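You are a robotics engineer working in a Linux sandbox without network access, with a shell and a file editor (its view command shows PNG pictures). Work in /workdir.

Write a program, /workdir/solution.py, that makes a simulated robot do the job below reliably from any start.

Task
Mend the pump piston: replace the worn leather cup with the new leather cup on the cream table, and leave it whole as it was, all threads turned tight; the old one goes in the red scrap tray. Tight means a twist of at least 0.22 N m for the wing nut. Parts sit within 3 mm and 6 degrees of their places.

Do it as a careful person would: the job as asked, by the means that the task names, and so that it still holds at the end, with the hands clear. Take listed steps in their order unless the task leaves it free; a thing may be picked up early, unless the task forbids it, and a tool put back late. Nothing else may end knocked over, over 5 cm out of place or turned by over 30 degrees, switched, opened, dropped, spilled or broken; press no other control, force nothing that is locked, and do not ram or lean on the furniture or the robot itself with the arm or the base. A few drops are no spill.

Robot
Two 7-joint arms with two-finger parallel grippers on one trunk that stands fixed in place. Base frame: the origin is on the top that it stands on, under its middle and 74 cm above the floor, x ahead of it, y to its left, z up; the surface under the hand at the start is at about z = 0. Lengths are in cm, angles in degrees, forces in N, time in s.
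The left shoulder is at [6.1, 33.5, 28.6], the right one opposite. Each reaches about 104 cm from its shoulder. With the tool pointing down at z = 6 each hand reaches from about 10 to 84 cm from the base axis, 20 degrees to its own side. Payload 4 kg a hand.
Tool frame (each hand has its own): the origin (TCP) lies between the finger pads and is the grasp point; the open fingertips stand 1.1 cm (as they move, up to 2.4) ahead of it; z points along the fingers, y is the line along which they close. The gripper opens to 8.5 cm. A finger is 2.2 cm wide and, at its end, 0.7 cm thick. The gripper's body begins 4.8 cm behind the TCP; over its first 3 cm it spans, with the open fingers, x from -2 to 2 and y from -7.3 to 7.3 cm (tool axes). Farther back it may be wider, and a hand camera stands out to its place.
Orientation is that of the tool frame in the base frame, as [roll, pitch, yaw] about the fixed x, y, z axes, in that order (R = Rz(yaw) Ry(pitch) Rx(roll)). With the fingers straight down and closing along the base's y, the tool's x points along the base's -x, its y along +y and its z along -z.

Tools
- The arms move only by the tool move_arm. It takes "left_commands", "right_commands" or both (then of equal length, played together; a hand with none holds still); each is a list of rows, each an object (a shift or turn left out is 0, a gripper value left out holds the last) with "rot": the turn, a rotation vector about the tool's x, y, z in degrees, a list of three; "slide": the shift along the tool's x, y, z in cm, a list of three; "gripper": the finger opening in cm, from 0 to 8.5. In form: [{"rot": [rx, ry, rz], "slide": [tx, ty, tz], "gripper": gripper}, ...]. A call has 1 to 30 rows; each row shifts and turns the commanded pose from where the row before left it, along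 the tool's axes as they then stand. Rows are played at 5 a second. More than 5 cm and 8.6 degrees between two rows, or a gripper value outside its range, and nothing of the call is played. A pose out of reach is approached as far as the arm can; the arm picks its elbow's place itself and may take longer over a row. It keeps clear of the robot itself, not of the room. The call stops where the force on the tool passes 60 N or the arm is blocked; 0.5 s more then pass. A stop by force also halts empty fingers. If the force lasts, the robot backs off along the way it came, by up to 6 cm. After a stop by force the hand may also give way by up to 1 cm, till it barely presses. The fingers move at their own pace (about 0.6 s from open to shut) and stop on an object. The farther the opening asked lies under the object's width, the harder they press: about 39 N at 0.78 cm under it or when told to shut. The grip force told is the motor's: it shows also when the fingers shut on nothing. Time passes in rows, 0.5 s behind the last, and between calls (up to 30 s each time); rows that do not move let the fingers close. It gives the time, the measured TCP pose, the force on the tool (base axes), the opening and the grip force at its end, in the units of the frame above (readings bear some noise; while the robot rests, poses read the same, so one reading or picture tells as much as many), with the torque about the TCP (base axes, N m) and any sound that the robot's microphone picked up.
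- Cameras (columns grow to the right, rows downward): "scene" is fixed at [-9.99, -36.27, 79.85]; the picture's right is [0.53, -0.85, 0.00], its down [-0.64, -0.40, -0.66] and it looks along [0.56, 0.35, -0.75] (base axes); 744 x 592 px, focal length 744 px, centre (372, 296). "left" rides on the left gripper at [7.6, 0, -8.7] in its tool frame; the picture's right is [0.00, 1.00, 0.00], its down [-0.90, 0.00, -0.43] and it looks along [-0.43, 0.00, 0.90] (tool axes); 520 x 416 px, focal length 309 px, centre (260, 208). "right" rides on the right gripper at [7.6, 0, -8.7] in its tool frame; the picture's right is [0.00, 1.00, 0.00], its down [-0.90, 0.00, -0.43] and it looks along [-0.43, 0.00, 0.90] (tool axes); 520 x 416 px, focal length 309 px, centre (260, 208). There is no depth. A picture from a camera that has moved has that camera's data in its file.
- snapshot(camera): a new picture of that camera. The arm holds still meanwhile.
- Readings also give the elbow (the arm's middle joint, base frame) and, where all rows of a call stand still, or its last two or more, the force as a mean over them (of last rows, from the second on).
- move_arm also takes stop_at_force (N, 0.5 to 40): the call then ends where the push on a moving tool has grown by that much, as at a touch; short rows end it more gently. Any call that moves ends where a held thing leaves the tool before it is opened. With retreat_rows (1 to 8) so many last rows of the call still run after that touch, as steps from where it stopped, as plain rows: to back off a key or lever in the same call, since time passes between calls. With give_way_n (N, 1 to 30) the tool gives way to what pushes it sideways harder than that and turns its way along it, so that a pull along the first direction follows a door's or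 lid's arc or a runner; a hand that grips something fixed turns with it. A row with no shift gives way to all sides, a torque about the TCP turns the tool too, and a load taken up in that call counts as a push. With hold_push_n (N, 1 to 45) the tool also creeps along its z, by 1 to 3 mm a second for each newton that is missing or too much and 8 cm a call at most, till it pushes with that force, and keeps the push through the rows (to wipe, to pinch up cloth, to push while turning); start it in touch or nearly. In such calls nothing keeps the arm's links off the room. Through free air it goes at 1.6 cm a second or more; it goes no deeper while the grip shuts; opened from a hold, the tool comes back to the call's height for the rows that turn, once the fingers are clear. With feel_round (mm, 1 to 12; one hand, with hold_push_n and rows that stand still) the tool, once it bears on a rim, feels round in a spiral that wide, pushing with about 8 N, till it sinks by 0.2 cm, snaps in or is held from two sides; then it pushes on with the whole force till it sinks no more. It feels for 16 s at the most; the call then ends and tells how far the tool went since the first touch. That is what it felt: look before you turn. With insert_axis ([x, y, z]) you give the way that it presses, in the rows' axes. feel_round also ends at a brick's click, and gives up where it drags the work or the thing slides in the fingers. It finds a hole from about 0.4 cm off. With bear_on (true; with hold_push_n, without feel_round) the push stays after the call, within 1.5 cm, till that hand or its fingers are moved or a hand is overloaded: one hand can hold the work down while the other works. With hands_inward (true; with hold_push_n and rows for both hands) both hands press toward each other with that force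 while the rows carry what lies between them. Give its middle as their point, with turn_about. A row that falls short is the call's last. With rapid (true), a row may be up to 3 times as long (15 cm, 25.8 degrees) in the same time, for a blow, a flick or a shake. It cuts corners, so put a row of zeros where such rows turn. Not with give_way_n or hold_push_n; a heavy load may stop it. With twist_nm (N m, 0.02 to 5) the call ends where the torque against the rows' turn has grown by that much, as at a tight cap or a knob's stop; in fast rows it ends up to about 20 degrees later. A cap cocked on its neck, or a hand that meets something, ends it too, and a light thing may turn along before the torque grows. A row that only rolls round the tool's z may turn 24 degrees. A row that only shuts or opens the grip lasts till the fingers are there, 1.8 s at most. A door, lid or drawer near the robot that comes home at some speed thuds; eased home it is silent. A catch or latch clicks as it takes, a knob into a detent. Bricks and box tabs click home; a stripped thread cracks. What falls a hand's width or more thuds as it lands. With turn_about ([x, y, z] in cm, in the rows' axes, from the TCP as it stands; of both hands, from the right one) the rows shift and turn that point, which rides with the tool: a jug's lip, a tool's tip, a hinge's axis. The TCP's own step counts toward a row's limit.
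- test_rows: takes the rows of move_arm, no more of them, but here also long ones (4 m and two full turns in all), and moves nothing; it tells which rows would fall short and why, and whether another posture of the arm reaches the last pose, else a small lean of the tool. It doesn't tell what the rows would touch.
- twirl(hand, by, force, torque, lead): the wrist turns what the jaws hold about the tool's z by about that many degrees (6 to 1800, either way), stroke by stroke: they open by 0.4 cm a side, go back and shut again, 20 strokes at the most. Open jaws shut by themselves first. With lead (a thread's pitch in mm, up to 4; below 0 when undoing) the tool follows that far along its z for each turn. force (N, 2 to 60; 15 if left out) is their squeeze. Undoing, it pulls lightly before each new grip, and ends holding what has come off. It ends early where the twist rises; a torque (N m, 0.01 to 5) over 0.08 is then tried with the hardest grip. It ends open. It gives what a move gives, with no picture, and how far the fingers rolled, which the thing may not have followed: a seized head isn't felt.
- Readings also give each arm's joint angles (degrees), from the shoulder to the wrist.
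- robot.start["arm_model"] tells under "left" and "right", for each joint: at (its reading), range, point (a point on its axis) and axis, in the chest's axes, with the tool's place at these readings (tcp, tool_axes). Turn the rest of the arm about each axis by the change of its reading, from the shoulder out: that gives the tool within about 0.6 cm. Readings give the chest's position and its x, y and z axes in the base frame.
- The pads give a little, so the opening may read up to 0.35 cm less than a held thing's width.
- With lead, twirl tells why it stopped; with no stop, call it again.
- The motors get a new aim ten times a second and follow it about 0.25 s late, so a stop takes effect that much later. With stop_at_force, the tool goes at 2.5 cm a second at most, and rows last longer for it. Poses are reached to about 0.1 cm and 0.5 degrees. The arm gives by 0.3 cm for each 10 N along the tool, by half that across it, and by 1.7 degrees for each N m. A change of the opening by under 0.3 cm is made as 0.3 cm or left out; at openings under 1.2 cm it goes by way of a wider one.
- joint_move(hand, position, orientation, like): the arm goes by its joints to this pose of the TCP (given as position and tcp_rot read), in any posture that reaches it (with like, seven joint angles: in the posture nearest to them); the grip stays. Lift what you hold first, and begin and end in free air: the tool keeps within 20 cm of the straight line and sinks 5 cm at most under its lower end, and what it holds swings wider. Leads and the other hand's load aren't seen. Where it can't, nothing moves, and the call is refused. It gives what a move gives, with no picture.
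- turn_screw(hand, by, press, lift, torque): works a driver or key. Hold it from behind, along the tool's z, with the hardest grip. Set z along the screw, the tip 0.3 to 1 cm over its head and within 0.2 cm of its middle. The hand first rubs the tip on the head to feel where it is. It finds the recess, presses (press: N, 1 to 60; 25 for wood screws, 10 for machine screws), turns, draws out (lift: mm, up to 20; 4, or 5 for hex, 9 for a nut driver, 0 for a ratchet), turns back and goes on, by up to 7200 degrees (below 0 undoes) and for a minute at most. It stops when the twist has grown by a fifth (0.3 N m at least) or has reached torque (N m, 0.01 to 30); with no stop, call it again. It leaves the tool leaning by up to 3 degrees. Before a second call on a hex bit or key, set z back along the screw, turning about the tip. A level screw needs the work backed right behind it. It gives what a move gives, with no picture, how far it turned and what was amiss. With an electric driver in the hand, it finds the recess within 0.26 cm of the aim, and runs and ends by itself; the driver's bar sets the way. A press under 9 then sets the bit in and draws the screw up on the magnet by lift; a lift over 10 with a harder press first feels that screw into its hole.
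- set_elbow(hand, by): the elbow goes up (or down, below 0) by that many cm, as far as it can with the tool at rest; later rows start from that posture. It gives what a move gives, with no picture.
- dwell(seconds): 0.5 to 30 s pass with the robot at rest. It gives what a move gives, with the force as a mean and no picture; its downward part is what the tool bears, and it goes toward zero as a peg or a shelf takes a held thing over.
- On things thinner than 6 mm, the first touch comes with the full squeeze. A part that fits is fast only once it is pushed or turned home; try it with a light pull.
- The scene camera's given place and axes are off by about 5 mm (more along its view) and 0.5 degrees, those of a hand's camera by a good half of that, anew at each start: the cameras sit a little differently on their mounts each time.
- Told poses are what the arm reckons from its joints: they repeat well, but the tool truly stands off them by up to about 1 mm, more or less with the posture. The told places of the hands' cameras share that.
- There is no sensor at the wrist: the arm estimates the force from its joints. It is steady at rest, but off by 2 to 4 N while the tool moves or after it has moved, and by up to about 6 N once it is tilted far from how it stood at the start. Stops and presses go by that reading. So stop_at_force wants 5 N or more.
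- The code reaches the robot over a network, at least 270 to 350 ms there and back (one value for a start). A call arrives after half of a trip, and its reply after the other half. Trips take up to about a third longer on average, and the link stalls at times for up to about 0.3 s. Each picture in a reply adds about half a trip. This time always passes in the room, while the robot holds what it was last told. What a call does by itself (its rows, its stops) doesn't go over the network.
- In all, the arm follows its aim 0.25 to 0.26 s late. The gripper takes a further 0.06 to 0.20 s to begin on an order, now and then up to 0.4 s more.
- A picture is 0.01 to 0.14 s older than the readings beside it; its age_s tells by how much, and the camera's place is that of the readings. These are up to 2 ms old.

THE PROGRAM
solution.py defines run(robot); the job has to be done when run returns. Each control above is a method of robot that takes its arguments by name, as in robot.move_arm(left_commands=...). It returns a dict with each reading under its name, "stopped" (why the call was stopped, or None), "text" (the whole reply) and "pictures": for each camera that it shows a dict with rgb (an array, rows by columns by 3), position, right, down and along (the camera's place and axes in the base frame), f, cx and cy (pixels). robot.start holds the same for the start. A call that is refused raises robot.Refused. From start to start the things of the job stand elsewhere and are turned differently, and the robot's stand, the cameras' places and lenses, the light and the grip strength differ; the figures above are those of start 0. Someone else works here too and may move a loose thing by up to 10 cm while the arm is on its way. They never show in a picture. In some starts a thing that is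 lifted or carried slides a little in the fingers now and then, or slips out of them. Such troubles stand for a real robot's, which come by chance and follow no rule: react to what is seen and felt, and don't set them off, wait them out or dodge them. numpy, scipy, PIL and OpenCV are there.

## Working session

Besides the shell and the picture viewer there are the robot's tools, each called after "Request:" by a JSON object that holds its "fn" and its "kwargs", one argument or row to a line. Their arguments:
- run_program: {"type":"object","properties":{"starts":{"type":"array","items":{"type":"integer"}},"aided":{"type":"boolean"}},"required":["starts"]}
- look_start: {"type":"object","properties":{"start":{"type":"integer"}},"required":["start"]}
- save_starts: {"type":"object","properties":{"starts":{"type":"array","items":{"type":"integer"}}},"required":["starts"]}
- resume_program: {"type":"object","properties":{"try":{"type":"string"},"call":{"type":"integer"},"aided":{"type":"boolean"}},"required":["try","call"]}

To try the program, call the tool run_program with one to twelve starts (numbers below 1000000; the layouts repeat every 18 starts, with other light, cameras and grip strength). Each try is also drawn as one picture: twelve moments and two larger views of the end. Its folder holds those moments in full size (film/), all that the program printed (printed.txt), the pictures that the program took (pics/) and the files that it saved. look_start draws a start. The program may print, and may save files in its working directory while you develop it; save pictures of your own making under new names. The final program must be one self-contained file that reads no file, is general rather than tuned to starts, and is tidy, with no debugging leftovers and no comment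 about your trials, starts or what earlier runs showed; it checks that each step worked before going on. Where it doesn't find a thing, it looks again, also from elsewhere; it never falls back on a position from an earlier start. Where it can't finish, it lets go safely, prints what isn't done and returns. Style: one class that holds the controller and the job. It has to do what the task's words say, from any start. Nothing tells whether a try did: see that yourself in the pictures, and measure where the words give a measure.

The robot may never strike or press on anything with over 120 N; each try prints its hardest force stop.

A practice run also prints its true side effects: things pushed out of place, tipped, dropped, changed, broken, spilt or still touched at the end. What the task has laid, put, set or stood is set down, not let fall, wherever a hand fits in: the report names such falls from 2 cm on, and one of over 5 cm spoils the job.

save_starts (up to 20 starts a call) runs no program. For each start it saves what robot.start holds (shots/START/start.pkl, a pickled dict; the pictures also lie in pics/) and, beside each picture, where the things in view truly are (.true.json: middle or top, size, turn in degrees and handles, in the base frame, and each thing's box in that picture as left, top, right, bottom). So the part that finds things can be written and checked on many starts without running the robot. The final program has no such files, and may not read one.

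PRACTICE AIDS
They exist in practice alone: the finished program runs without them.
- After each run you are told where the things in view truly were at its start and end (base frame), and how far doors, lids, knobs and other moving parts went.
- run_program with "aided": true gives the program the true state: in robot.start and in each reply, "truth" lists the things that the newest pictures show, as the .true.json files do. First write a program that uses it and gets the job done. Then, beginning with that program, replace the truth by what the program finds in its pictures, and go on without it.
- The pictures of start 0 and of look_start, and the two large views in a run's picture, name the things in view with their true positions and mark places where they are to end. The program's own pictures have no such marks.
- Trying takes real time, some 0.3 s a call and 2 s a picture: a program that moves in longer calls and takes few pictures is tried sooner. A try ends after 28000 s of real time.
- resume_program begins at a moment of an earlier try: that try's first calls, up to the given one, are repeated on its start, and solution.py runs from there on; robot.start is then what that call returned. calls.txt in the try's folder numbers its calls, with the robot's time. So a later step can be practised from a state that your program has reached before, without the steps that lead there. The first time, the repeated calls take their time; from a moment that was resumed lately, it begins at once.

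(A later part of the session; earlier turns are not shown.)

View /tmp/sc0.png

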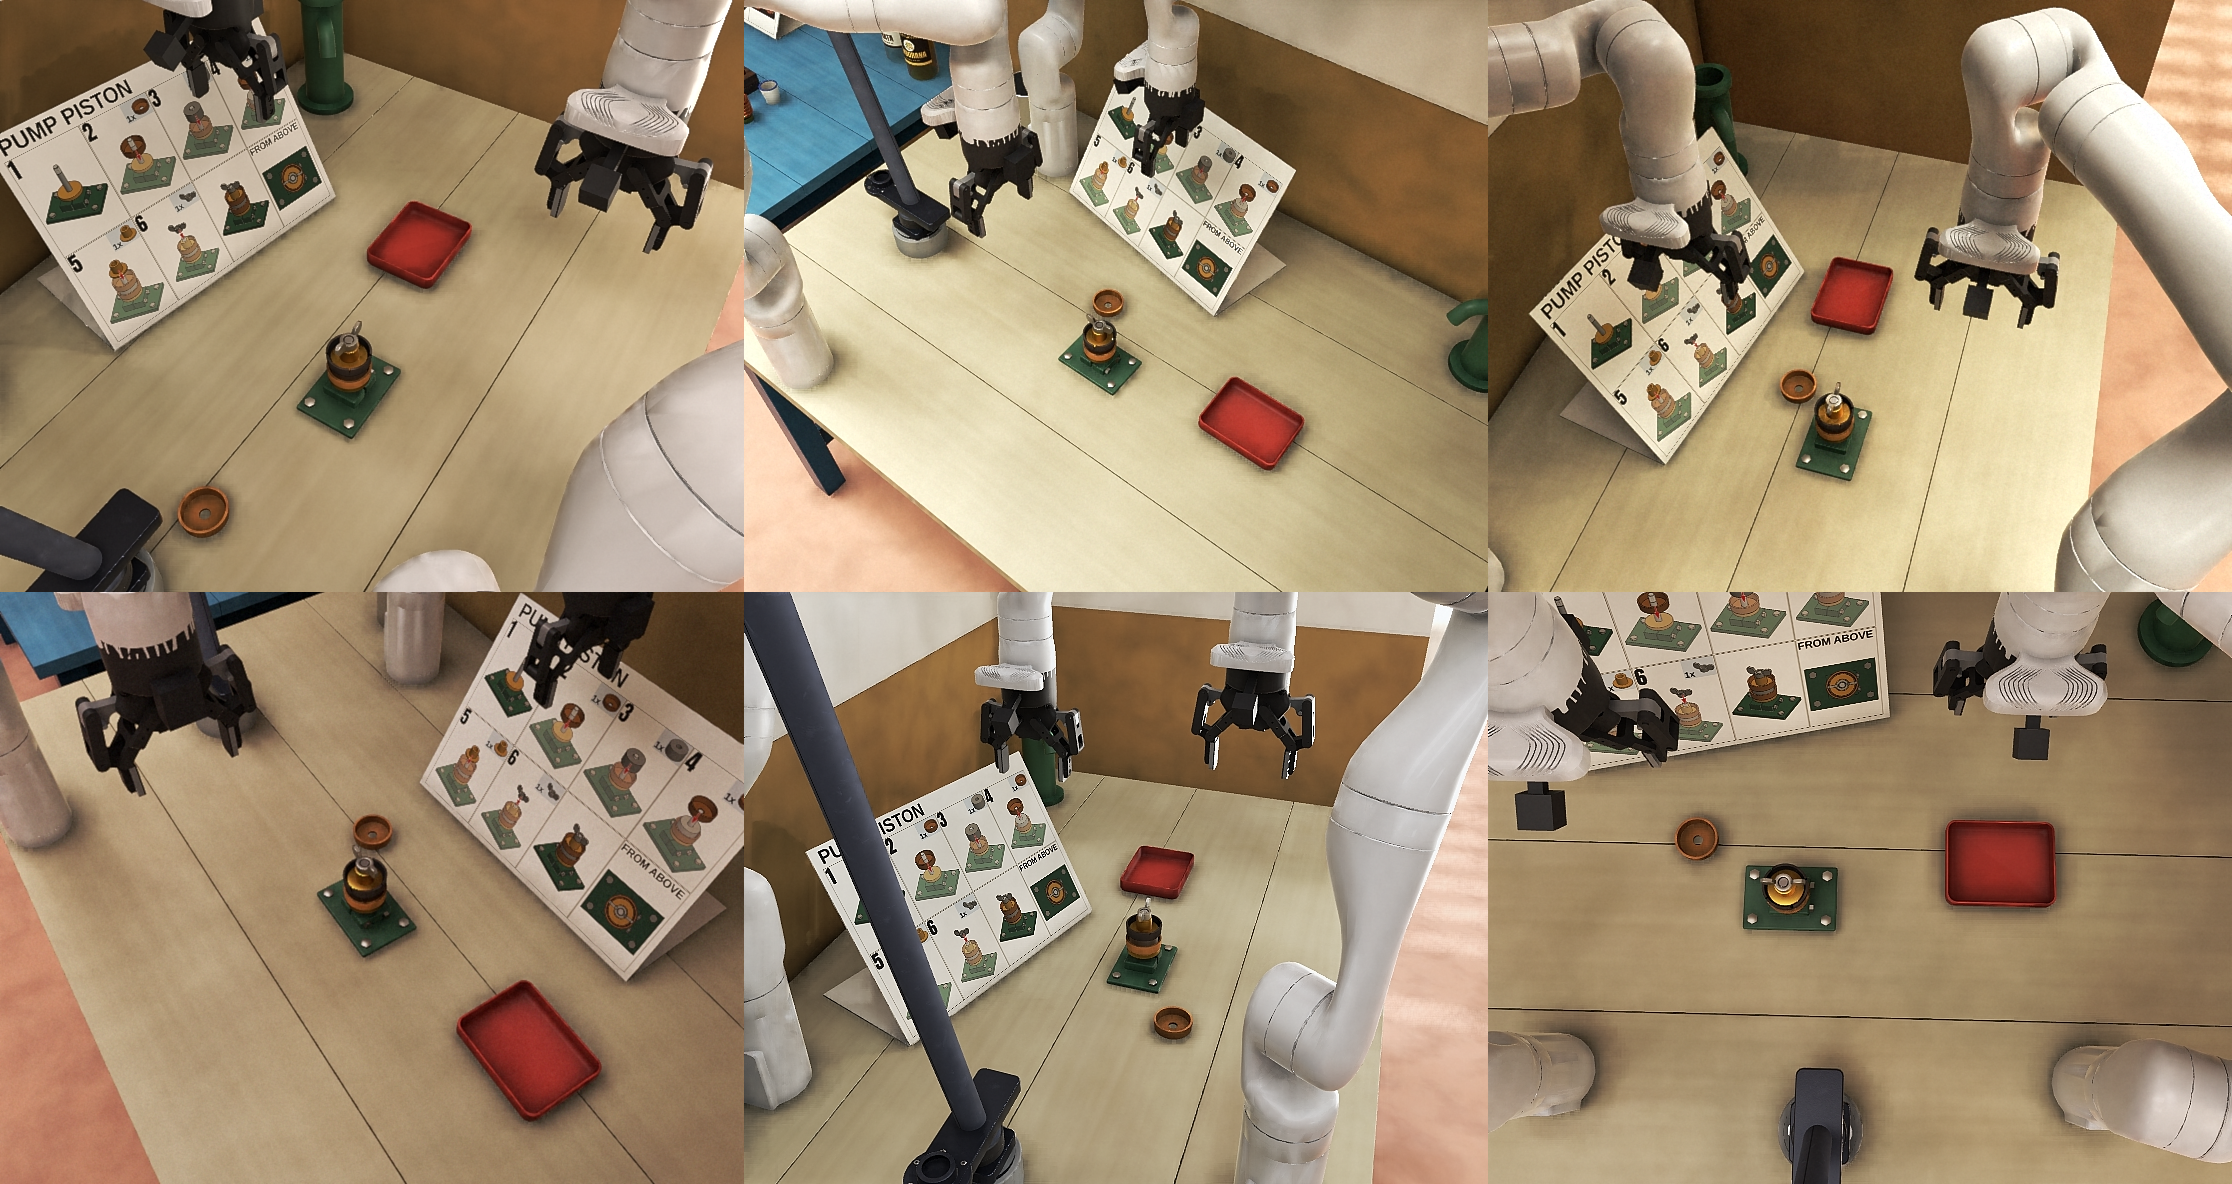

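View /tmp/sc1.png

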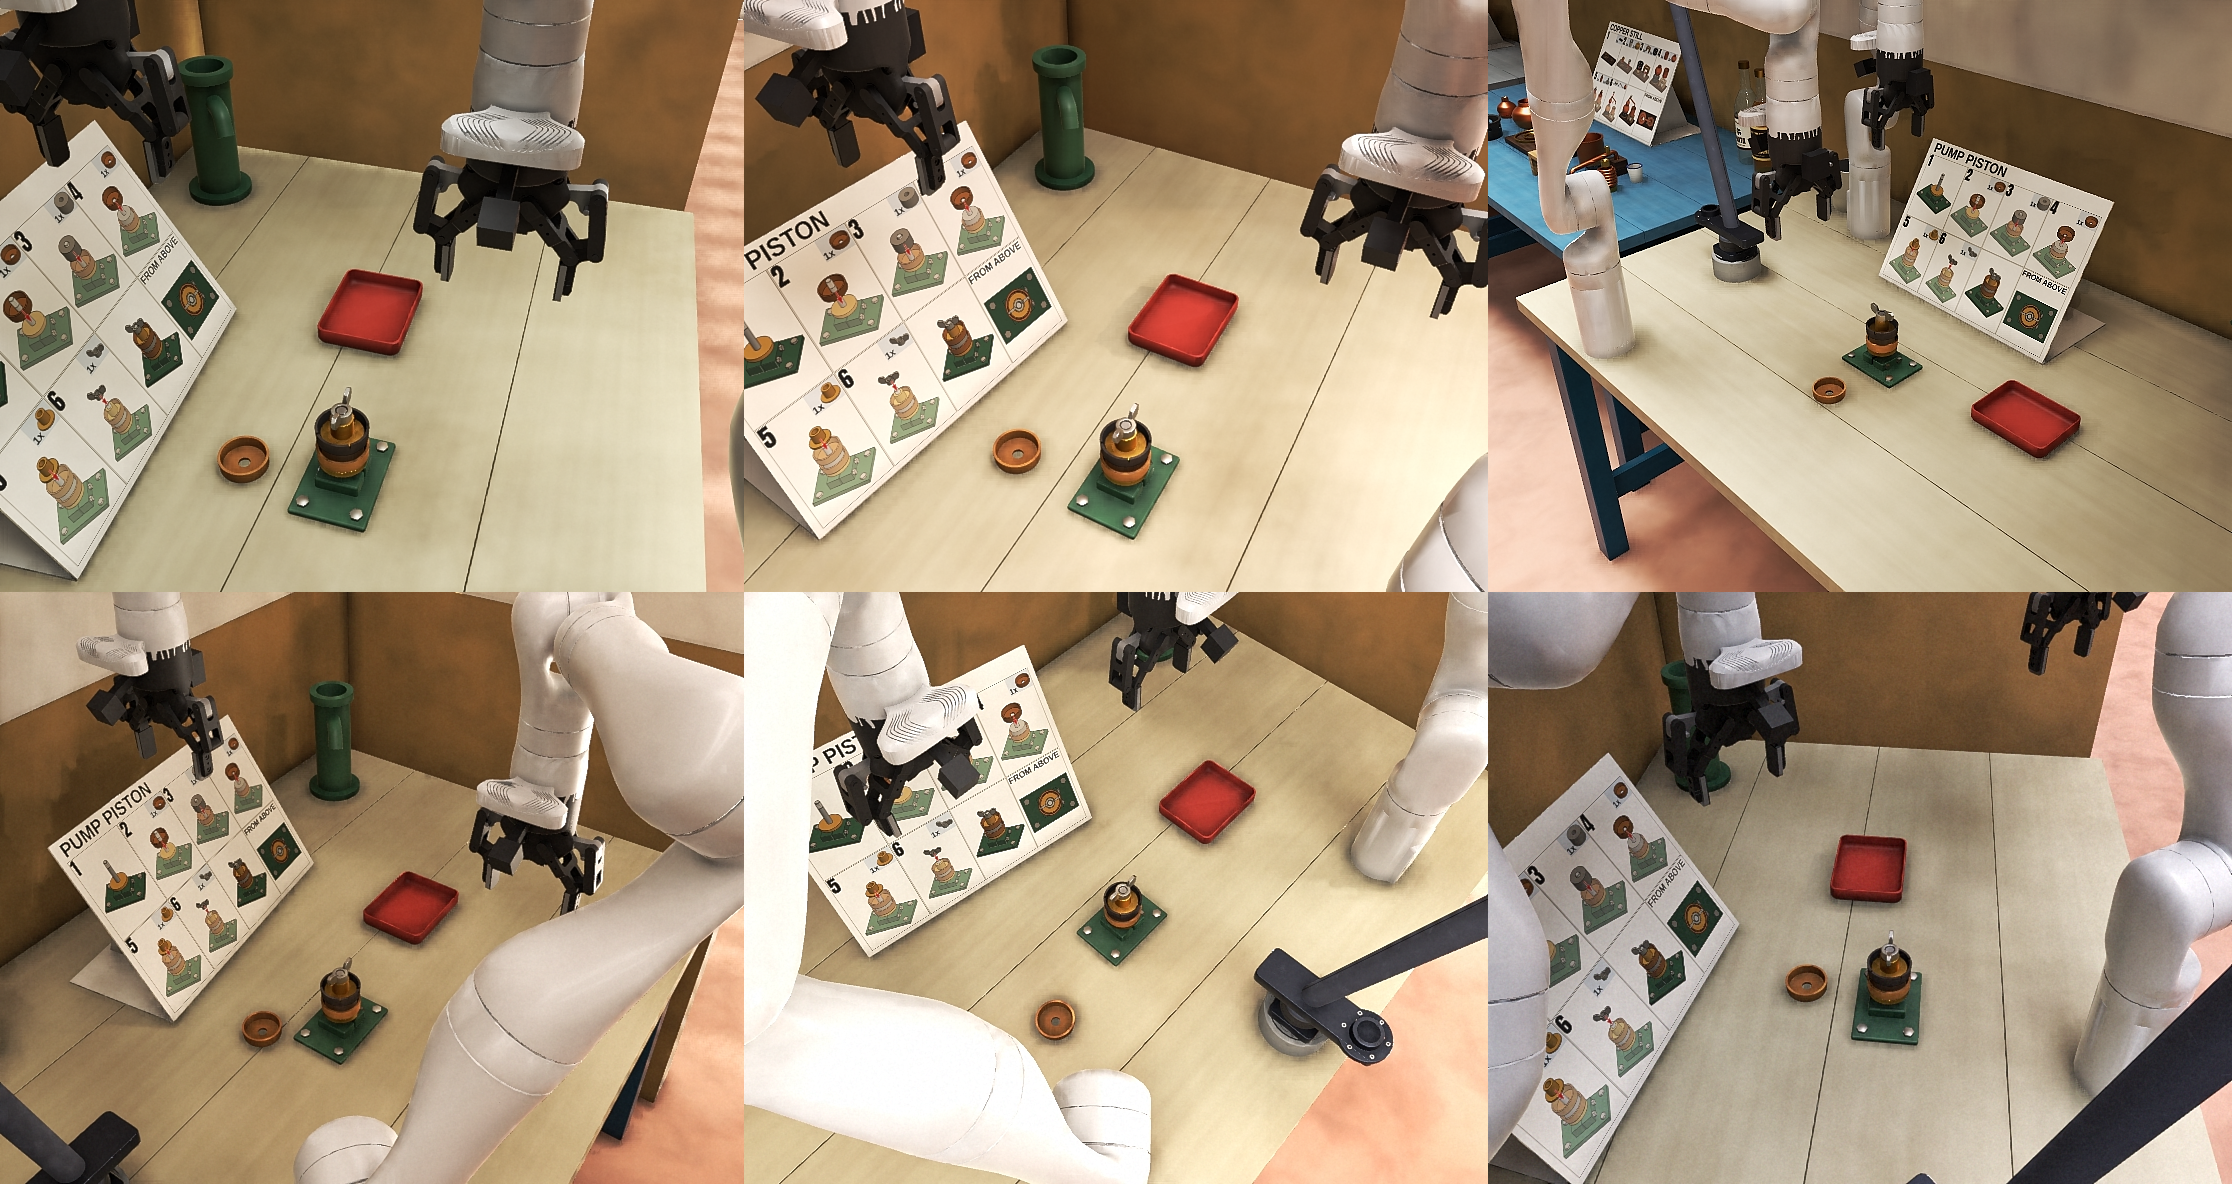

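View /tmp/sc2.png

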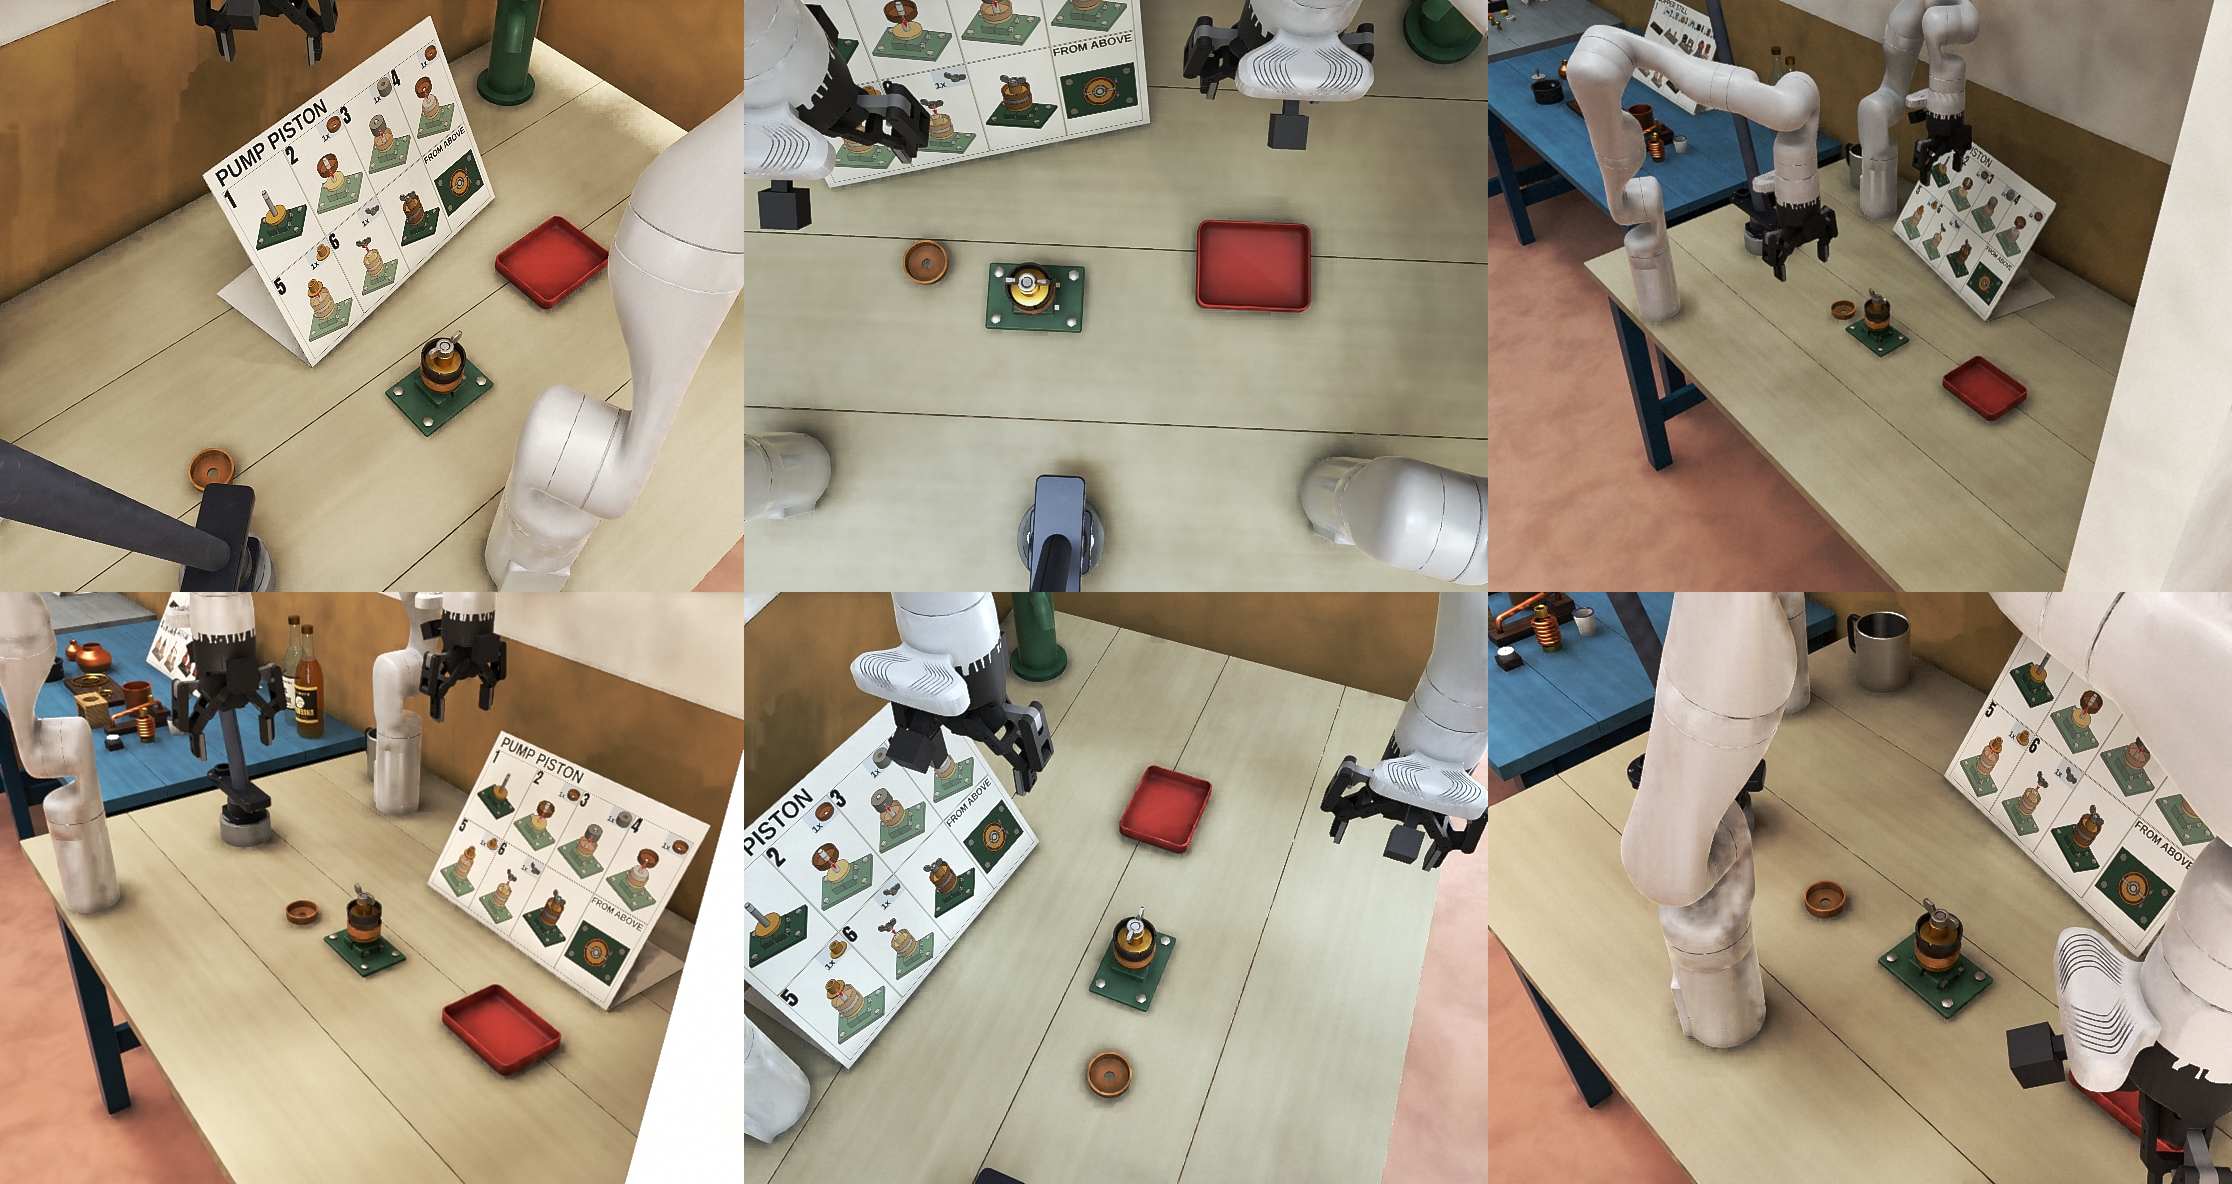

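```bash
cd /workdir; python3 -c "
from PIL import Image
import json
W=Image.new('RGB',(400*4,400*2))
for i,s in enumerate([6,7,15,17,13,11,8,3]):
    t=json.load(open(f'shots/{s}/pics/000_scene.true.json'))
    b=[o for o in t['things'] if o['name']=='worn leather cup'][0]['box']
    cx,cy=(b[0]+b[2])//2,(b[1]+b[3])//2+10
    W.paste(Image.open(f'shots/{s}/pics/000_scene.png').crop((cx-66,cy-66,cx+66,cy+66)).resize((400,400),Image.LANCZOS),((i%4)*400,(i//4)*400))
W.save('/tmp/a.png')
Image.open('shots/7/pics/000_scene.png').crop((0,110,340,550)).resize((1020,1320),Image.LANCZOS).save('/tmp/b.png')
"
```

```text
(no output)
```

View /tmp/a.png

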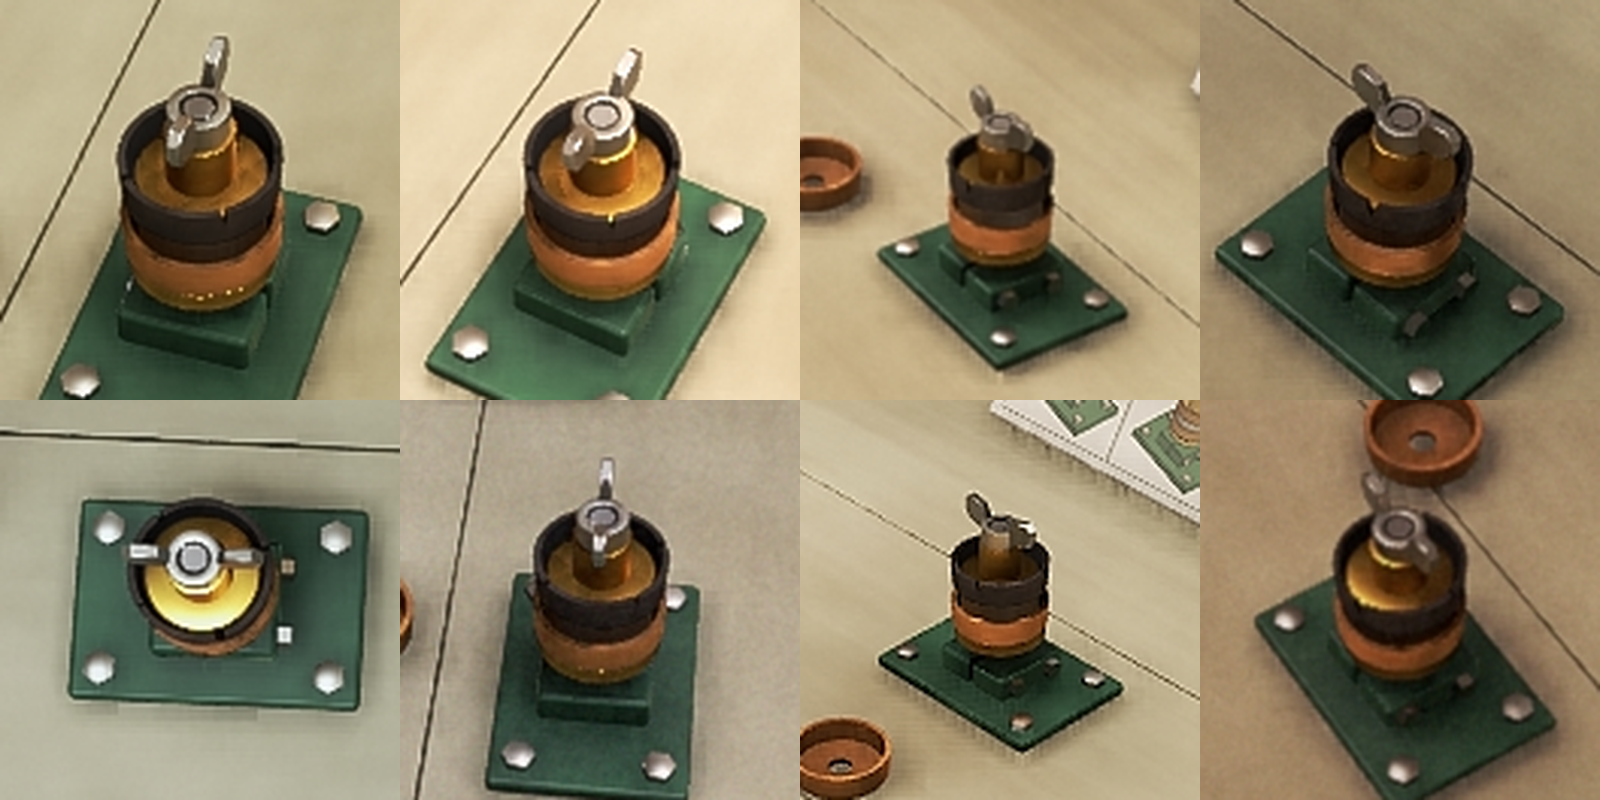

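View /tmp/b.png

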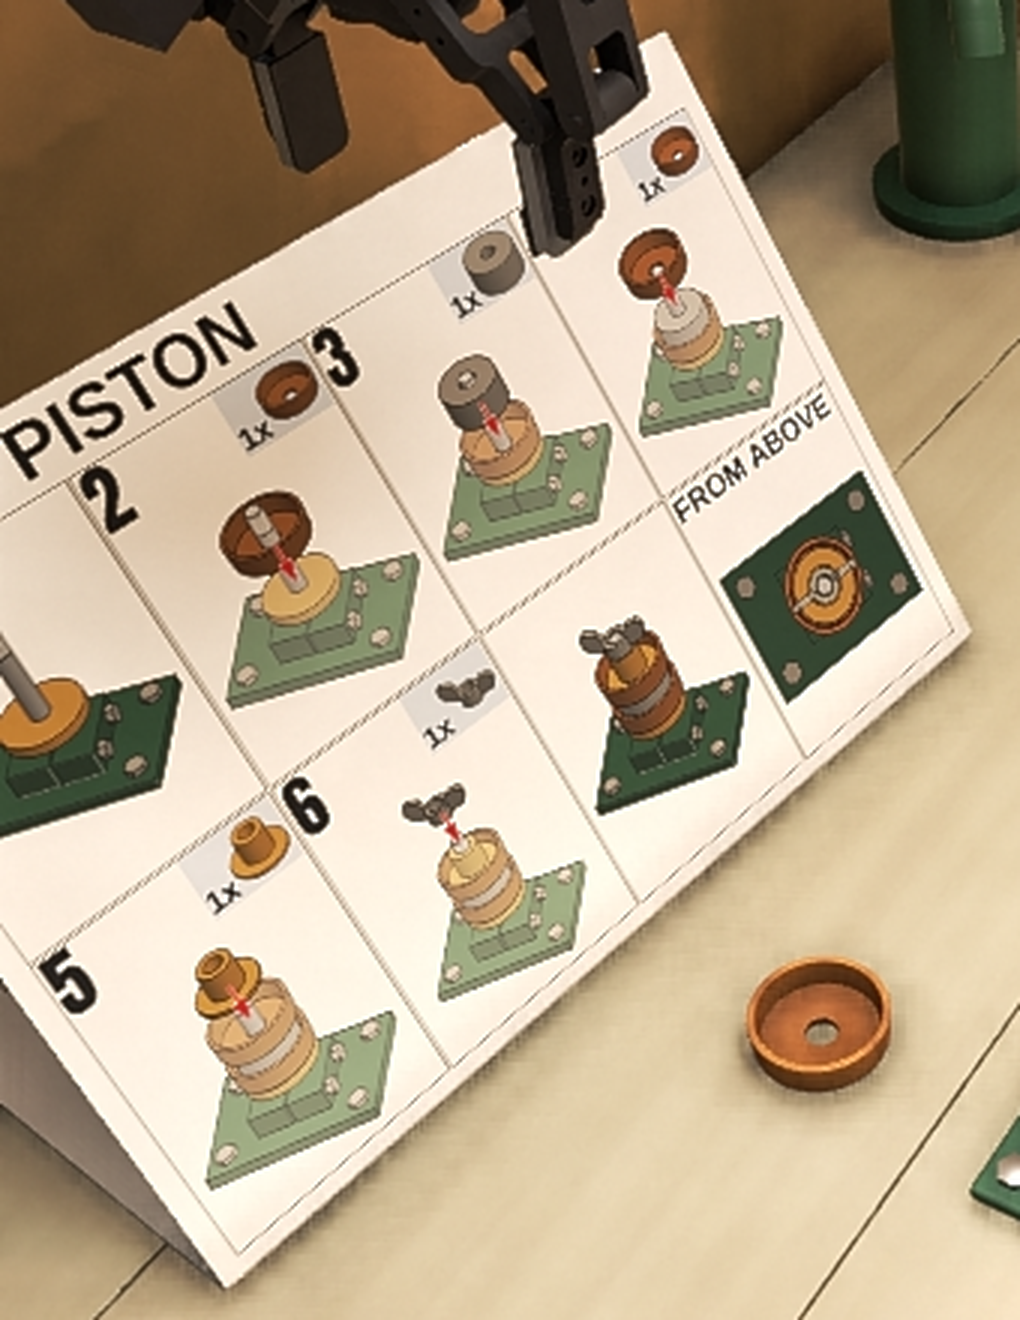

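```bash
mkdir -p /workdir/dev; cd /workdir; cat > dev/base.py <<'E'
import numpy as np, pickle, time
from scipy.spatial.transform import Rotation as Rot
def down(psi, tilt=0):
    return Rot.from_euler('z',psi,degrees=True).as_matrix()@np.diag([-1.,1,-1])@Rot.from_euler('y',tilt,degrees=True).as_matrix()
class B:
    def __init__(s,robot):
        s.r=robot; s.last=robot.start; s.n=0; s.shots=[]
    def pose(s,h):
        return np.array(s.last[h+'_position'],float),Rot.from_euler('xyz',s.last[h+'_tcp_rot'],degrees=True).as_matrix()
    def call(s,name,**k):
        o=getattr(s.r,name)(**k)
        if 'right_position' in o: s.last=o
        return o
    def rows(s,h,p,R=None,step=4.,turn=8.,g=None):
        p0,R0=s.pose(h)
        R=R0 if R is None else R
        rv=Rot.from_matrix(R0.T@R).as_rotvec(degrees=True); d=np.array(p)-p0
        n=int(max(1,np.ceil(np.linalg.norm(d)/step),np.ceil(np.linalg.norm(rv)/turn)))
        out=[]
        for i in range(n):
            Ri=R0@Rot.from_rotvec(rv*i/n,degrees=True).as_matrix()
            row={'rot':(rv/n).tolist(),'slide':(Ri.T@d/n).tolist()}
            if g is not None: row['gripper']=g
            out.append(row)
        return out
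    def go(s,h,p,R=None,step=4.,turn=8.,g=None,**k):
        rows=s.rows(h,p,R,step,turn,g)
        for i in range(0,len(rows),30):
            o=s.call('move_arm',**{h+'_commands':rows[i:i+30]},**k)
            if o['stopped']: break
        s.say(h,o,'go '+str(np.round(p,2)))
        return o
    def say(s,h,o,tag=''):
        print(tag,'| t',o.get('time'),'p',o[h+'_position'],'r',o[h+'_tcp_rot'],'F',o[h+'_wrist_force'],'M',o[h+'_moment'],'gap',o[h+'_finger_gap'],'gf',o[h+'_gripper_force'],'j',o[h+'_joint angles'],'STOP',o['stopped'],'pics',list(o.get('pictures',{})))
        extra=[l for l in o['text'].split('\n') if not l.startswith(('left_','right_','time','chest'))]
        if extra: print('    ',extra)
    def snap(s,c,tag=''):
        o=s.call('snapshot',camera=c)
        s.shots.append((tag,c,o['pictures'][c],{k:v for k,v in s.last.items() if k not in('pictures',)}))
        return o
    def truth(s,name,o=None):
        t=(o or s.last)['truth']
        t=t['things'] if isinstance(t,dict) and 'things' in t else t
        return [x for x in t if x['name']==name]
    def save(s):
        pickle.dump(s.shots,open('shots.pkl','wb'))
E
cat dev/base.py > solution.py; cat >> solution.py <<'E'
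def run(robot):
    b=B(robot); h='right'
    print(robot.start['truth'])
    print([m for m in dir(robot) if not m.startswith('_')])
    c=np.array(b.truth('wing nut')[0]['centre']); c[2]=0
    o=b.go('left',b.pose('left')[0]+[0,10,12])
    print(o.keys()); print(o['text'])
    b.go(h,c+[0,0,30],down(0)); o=b.snap(h); print(o.keys()); print(o['text'])
    b.go(h,c+[0,0,16],down(0)); b.snap(h)
    b.go(h,c+[0,0,16],down(-90)); b.snap(h)
    b.go(h,c+[0,0,16],down(-180)); b.snap(h)
    b.go(h,c+[0,0,16],down(-90))
    b.go(h,c+[0,0,14],down(0)); b.snap(h)
    b.go(h,c+[-2,0,16],down(0,40)); b.snap(h)
    b.go(h,c+[0,0,20],down(0)); 
    b.go(h,c+[0,0,20],down(0),g=0); b.snap(h)
    b.go(h,c+[0,0,20],down(0),g=2.1); b.snap(h)
    b.go(h,c+[0,0,20],down(0),g=5.6); b.snap(h)
    b.snap('scene')
    b.save()
E
```

```text
(no output)
```

Request:
{"fn": "run_program", "kwargs": {
  "starts": [0],
  "aided": true
}}

```text
start 0: the program ran to its end; ended at 33 s after 22 calls; force stops 0; side effects: none; picture: runs/002_start0/film.png
truly, at the start (base frame, cm): leather cup middle [35.0, -6.5, 5.0], turned 0.0 degrees; piston spacer middle [35.0, -6.5, 5.7], turned 0.0 degrees; leather cup middle [12.2, -1.9, 0.8], turned -97.0 degrees; brass follower middle [35.0, -6.5, 8.4], turned 0.0 degrees; wing nut middle [35.0, -6.5, 10.6], turned 0.0 degrees; worn leather cup middle [35.0, -6.5, 7.6], turned 0.0 degrees; pump scrap top [62.0, -1.5, 0.4], turned 0.0 degrees; leaflet middle [46.0, 28.8, 13.3], turned -10.0 degrees; red scrap tray middle [62.0, -1.5, 1.2], turned 0.0 degrees
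truly, at the end (base frame, cm): leather cup middle [35.0, -6.5, 5.0], turned 0.0 degrees; piston spacer middle [35.0, -6.5, 5.7], turned 0.0 degrees; leather cup middle [12.2, -1.9, 0.8], turned -97.0 degrees; brass follower middle [35.0, -6.5, 8.4], turned 0.0 degrees; wing nut middle [35.0, -6.5, 10.6], turned 0.0 degrees; worn leather cup middle [35.0, -6.5, 7.6], turned 0.0 degrees; pump scrap top [62.0, -1.5, 0.4], turned 0.0 degrees; red scrap tray middle [62.0, -1.5, 1.2], turned 0.0 degrees; leaflet middle [46.0, 28.8, 13.3], turned -10.0 degrees
llow a turn about the tool's z of: [360.0, -110.0]"]
go [35.  -6.5 16. ] | t 10.2 p [35.08, -6.45, 16.05] r [180.0, 0.1, 90.0] F [1.2, 1.0, 0.3] M [-0.05, 0.18, 0.06] gap 8.53 gf 0.0 j [15.6, 26.8, -36.9, 108.2, 20.2, 51.7, 27.8] STOP None pics []
     ["right joints allow a turn about the tool's z of: [290.0, -200.0]"]
go [35.  -6.5 16. ] | t 14.1 p [34.93, -6.58, 16.05] r [-179.8, 0.1, -0.3] F [0.1, -0.1, -1.0] M [0.12, 0.05, 0.03] gap 8.53 gf 0.0 j [30.9, 22.6, -14.9, 109.2, 7.2, 49.1, -49.6] STOP None pics []
     ["right joints allow a turn about the tool's z of: [200.0, -290.0]"]
go [35.  -6.5 16. ] | t 17.9 p [35.0, -6.52, 15.96] r [179.8, 0.0, 90.1] F [-0.8, 0.3, -0.1] M [-0.03, -0.02, 0.13] gap 8.53 gf 0.1 j [15.3, 26.7, -37.3, 108.6, 20.6, 51.3, 27.5] STOP None pics []
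     ["right joints allow a turn about the tool's z of: [290.0, -200.0]"]
go [35.  -6.5 14. ] | t 21.2 p [35.0, -6.45, 14.06] r [-179.9, -0.2, -179.5] F [-0.8, -1.0, 1.2] M [0.18, -0.05, 0.14] gap 8.53 gf 0.1 j [2.5, 38.5, -60.5, 109.3, 40.2, 57.0, 98.9] STOP None pics []
     ["right joints allow a turn about the tool's z of: [360.0, -100.0]"]
go [33.  -6.5 16. ] | t 23.7 p [33.02, -6.49, 16.05] r [179.7, -39.8, 179.9] F [0.1, 0.1, -0.3] M [0.12, 0.06, -0.13] gap 8.53 gf 0.1 j [-1.3, 61.0, -63.9, 83.0, 19.2, 87.9, 117.8] STOP None pics []
     ["right joints allow a turn about the tool's z of: [360.0, -90.0]"]
go [35.  -6.5 20. ] | t 26.2 p [34.98, -6.55, 19.99] r [-179.8, -0.2, -179.8] F [-0.2, 0.0, -0.5] M [0.06, 0.07, 0.01] gap 8.53 gf 0.0 j [-1.1, 33.6, -65.6, 104.0, 33.7, 65.1, 104.1] STOP None pics []
     ["right joints allow a turn about the tool's z of: [320.0, -110.0]"]
go [35.  -6.5 20. ] | t 27.8 p [35.04, -6.46, 20.0] r [179.9, 0.1, 179.7] F [0.2, 0.1, -0.9] M [0.06, 0.12, 0.01] gap 0.0 gf 31.5 j [-1.1, 33.4, -65.5, 104.2, 33.7, 64.7, 103.6] STOP None pics []
     ["right joints allow a turn about the tool's z of: [320.0, -110.0]"]
go [35.  -6.5 20. ] | t 29.9 p [34.97, -6.49, 19.99] r [179.9, 0.1, 179.7] F [0.1, 0.5, -1.1] M [-0.1, 0.08, 0.02] gap 2.08 gf 0.0 j [-1.2, 33.3, -65.5, 104.4, 33.7, 64.6, 103.6] STOP None pics []
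     ["right joints allow a turn about the tool's z of: [320.0, -110.0]"]
go [35.  -6.5 20. ] | t 32.0 p [34.96, -6.48, 19.98] r [-179.8, -0.3, -179.7] F [-0.1, 1.0, 0.0] M [-0.03, 0.06, 0.01] gap 5.61 gf 0.1 j [-1.0, 33.7, -65.6, 103.9, 33.6, 65.3, 104.2] STOP None pics []
     ["right joints allow a turn about the tool's z of: [320.0, -110.0]"]
```

```bash
cd /workdir; ls -R runs/002_start0 | head -70; head -c 5000 runs/002_start0/printed.txt; cat runs/002_start0/calls.txt | cut -c1-200
```

```text
runs/002_start0:
calls.txt
film
film.png
pics
printed.txt
shots.pkl
solution.py

runs/002_start0/film:
00_0s.png
01_6s.png
02_6s.png
03_14s.png
04_14s.png
05_21s.png
06_21s.png
07_28s.png
08_28s.png
09_33s.png
10_33s.png
11_33s.png

runs/002_start0/pics:
000_left.json
000_left.png
000_right.json
000_right.png
000_scene.json
000_scene.png
003_right.json
003_right.png
006_right.json
006_right.png
008_right.json
008_right.png
011_right.json
011_right.png
015_right.json
015_right.png
017_right.json
017_right.png
021_right.json
021_right.png
023_right.json
023_right.png
025_right.json
025_right.png
026_scene.json
026_scene.png
[{'name': 'leather cup', 'centre': [35.0, -6.5, 5.0], 'size': [5.6, 5.6, 1.6], 'yaw': 0.0, 'tilt': 0, 'foot_top_z': [4.2, 5.8]}, {'name': 'piston spacer', 'centre': [35.0, -6.5, 5.7], 'size': [4.4, 4.4, 2.2], 'yaw': 0.0, 'tilt': 0, 'foot_top_z': [4.6, 6.8]}, {'name': 'leather cup', 'centre': [12.2, -1.9, 0.8], 'size': [5.6, 5.6, 1.6], 'yaw': -97.0, 'tilt': 0, 'foot_top_z': [0.0, 1.6]}, {'name': 'brass follower', 'centre': [35.0, -6.5, 8.4], 'size': [4.4, 4.4, 2.4], 'yaw': 0.0, 'tilt': 0, 'foot_top_z': [7.2, 9.6]}, {'name': 'wing nut', 'centre': [35.0, -6.5, 10.6], 'size': [5.2, 2.1, 2.1], 'yaw': 0.0, 'tilt': 0, 'foot_top_z': [9.6, 11.7]}, {'name': 'worn leather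 cup', 'centre': [35.0, -6.5, 7.6], 'size': [5.6, 5.6, 1.6], 'yaw': 0.0, 'tilt': 0, 'foot_top_z': [6.8, 8.4]}, {'name': 'pump scrap', 'top': [62.0, -1.5, 0.4], 'size': [13.4, 10.4], 'yaw': 0.0}, {'name': 'leaflet', 'centre': [46.0, 28.8, 13.3], 'size': [42.0, 19.3, 26.5], 'yaw': -10.0, 'tilt': 0, 'foot_top_z': [0.0, 26.5]}, {'name': 'red scrap tray', 'centre': [62.0, -1.5, 1.2], 'size': [14.0, 11.0, 2.4], 'yaw': 0.0, 'tilt': 0, 'foot_top_z': [0.0, 2.4]}]
['Refused', 'start']
go [43.72 24.55 43.07] | t 1.7 p [43.69, 24.58, 43.02] r [-179.9, 0.1, 180.0] F [-0.3, 0.4, -1.1] M [-0.03, -0.02, -0.07] gap 8.53 gf 0.1 j [-3.6, 11.2, -20.9, 72.1, 4.0, 97.2, 163.5] STOP None pics []
     ["left joints allow a turn about the tool's z of: [10.0, -350.0]"]
dict_keys(['stopped', 'text', 'time', 'left_position', 'left_tcp_rot', 'left_wrist_force', 'left_moment', 'left_finger_gap', 'left_gripper_force', 'left_joint angles', 'left_elbow', 'right_position', 'right_tcp_rot', 'right_wrist_force', 'right_moment', 'right_finger_gap', 'right_gripper_force', 'right_joint angles', 'right_elbow', "left joints allow a turn about the tool's z of", 'chest position', 'chest axes', 'truth', 'pictures'])
time: 1.7
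left_position: [43.69, 24.58, 43.02]
left_tcp_rot: [-179.9, 0.1, 180.0]
left_wrist_force: [-0.3, 0.4, -1.1]
left_moment: [-0.03, -0.02, -0.07]
left_finger_gap: 8.53
left_gripper_force: 0.1
left_joint angles: [-3.6, 11.2, -20.9, 72.1, 4.0, 97.2, 163.5]
left_elbow: [13.91, 34.1, 69.89]
right_position: [46.28, -28.46, 31.47]
right_tcp_rot: [-179.9, 0.0, 179.9]
right_wrist_force: [0.0, -0.1, 0.0]
right_moment: [0.01, 0.0, 0.0]
right_finger_gap: 8.53
right_gripper_force: 0.2
right_joint angles: [-40.8, 32.3, -78.2, 87.8, 31.7, 85.7, 141.9]
right_elbow: [21.89, -48.1, 64.51]
left joints allow a turn about the tool's z of: [10.0, -350.0]
chest position: [-0.01, -0.02, 28.58]
chest axes: [[1.0, 0.0001, 0.0], [-0.0001, 1.0, 0.0], [0.0, 0.0, 1.0]]
go [35.  -6.5 30. ] | t 4.1 p [35.0, -6.4, 29.97] r [-179.7, 0.1, 179.8] F [-0.1, -0.6, 0.3] M [0.25, 0.02, 0.03] gap 8.53 gf 0.1 j [-4.7, 27.5, -71.6, 91.9, 26.6, 80.1, 110.1] STOP None pics []
     ["right joints allow a turn about the tool's z of: [310.0, -100.0]"]
dict_keys(['stopped', 'text', 'taken', 'truth', 'pictures'])
taken
go [35.  -6.5 16. ] | t 6.4 p [34.95, -6.51, 15.97] r [179.7, 0.0, -179.7] F [-0.2, 1.0, 1.8] M [-0.03, 0.0, 0.08] gap 8.53 gf 0.0 j [1.1, 36.3, -62.0, 108.2, 37.6, 58.7, 101.0] STOP None pics []
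     ["right joints allow a turn about the tool's z of: [360.0, -110.0]"]
go [35.  -6.5 16. ] | t 10.2 p [35.08, -6.45, 16.05] r [180.0, 0.1, 90.0] F [1.2, 1.0, 0.3] M [-0.05, 0.18, 0.06] gap 8.53 gf 0.0 j [15.6, 26.8, -36.9, 108.2, 20.2, 51.7, 27.8] STOP None pics []
     ["right joints allow a turn about the tool's z of: [290.0, -200.0]"]
go [35.  -6.5 16. ] | t 14.1 p [34.93, -6.58, 16.05] r [-179.8, 0.1, -0.3] F [0.1, -0.1, -1.0] M [0.12, 0.05, 0.03] gap 8.53 gf 0.0 j [30.9, 22.6, -14.9, 109.2, 7.2, 49.1, -49.6] STOP None pics []
     ["right joints allow a turn about the tool's z of: [200.0, -290.0]"]
go [35.  -6.5 16. ] | t 17.9 p [35.0, -6.52, 15.96] r [179.8, 0.0, 90.1] F [-0.8, 0.3, -0.1] M [-0.03, -0.02, 0.13] gap 8.53 gf 0.1 j [15.3, 26.7, -37.3, 108.6, 20.6, 51.3, 27.5] STOP None pics []
     ["right joints allow a turn about the tool's z of: [290.0, -200.0]"]
go [35.  -6.5 14. ] | t 21.2 p [35.0, -6.45, 14.06] r [-179.9, -0.2, -179.5] F [-0.8, -1.0, 1.2] M [0.18, -0.05, 0.14] gap 8.53 gf 0.1 j [2.5, 38.5, -60.5, 109.3, 40.2, 57.0, 98.9] STOP None pics []
     ["right joints allow a turn about the tool's z of: [360.0, -100.0]"]
go [33.  -6.5 16. ] | t 23.7 p [33.02, -6.49, 16.05] r [179.7, -39.8, 179.9] F [0.1, 0.1, -0.3] M [0.12, 0.06, -0.13] gap 8.53 gf 0.1 j [-1.3, 61.0, -63.9, 83.0, 19.2, 87.9, 117.8] STOP None pics []
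     ["right joints allow a turn about the tool's z of: [360.0, -90.0]"]
go [35.  -6.5 20. ] | t 26.2 p [34.98, -6.55, 19.99] r [-179.8, -0.2, -179.8] F [-0.2, 0.0, -0.5] M [0.06, 0.07, 0.01] gap 8.53 gf 0.0 j [-1.1, 33.6, -65.6, 104.0, 33.7, 65.1, 104.1] STOP None pics []
     ["right joints allow a turn about the tool's z of: [320.0, -110.0]"]
go [35.  -6.5 20. ] | t 27.8 p [35.04, -6.46, 20.0] r [179.9, 0.1, 179.7] F [0.2, 0.1, -0.9] M [0.06, 0.12, 0.01] gap 0.0 gf 31.5 j [-1.1, 33.4,1 1.7 s move_arm
2 4.1 s move_arm
3 4.5 s snapshot
4 6.4 s move_arm
5 6.7 s snapshot
6 10.2 s move_arm
7 10.6 s snapshot
8 14.1 s move_arm
9 14.5 s snapshot
10 17.9 s move_arm
11 21.2 s move_arm
12 21.6 s snapshot
13 23.7 s move_arm
14 24.1 s snapshot
15 26.2 s move_arm
16 27.8 s move_arm
17 28.1 s snapshot
18 29.9 s move_arm
19 30.2 s snapshot
20 32.0 s move_arm
21 32.4 s snapshot
22 32.9 s snapshot
```

```bash
cd /workdir; cat > dev/sheet.py <<'E'
import sys,glob
from PIL import Image, ImageDraw
def sheet(files,out,cols=3,scale=1.0,crop=None):
    ims=[Image.open(f).convert('RGB') for f in files]
    if crop: ims=[i.crop(crop) for i in ims]
    w=int(max(i.width for i in ims)*scale);h=int(max(i.height for i in ims)*scale)
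    W=Image.new('RGB',(w*cols,h*((len(ims)+cols-1)//cols)))
    for k,(i,f) in enumerate(zip(ims,files)):
        i=i.resize((int(i.width*scale),int(i.height*scale)),Image.LANCZOS)
        ImageDraw.Draw(i).text((3,3),'/'.join(f.split('/')[-3::2]),fill=(255,0,255))
        W.paste(i,((k%cols)*w,(k//cols)*h))
    W.save(out)
if __name__=='__main__':
    import argparse
    a=argparse.ArgumentParser();a.add_argument('f',nargs='+');a.add_argument('-o',default='/tmp/a.png');a.add_argument('-c',type=int,default=3);a.add_argument('-s',type=float,default=1);a.add_argument('--crop')
    a=a.parse_args(); sheet(a.f,a.o,a.c,a.s,tuple(map(int,a.crop.split(','))) if a.crop else None)
E
python3 dev/sheet.py $(ls runs/002_start0/pics/*right.png | tail -9)
```

```text
(no output)
```

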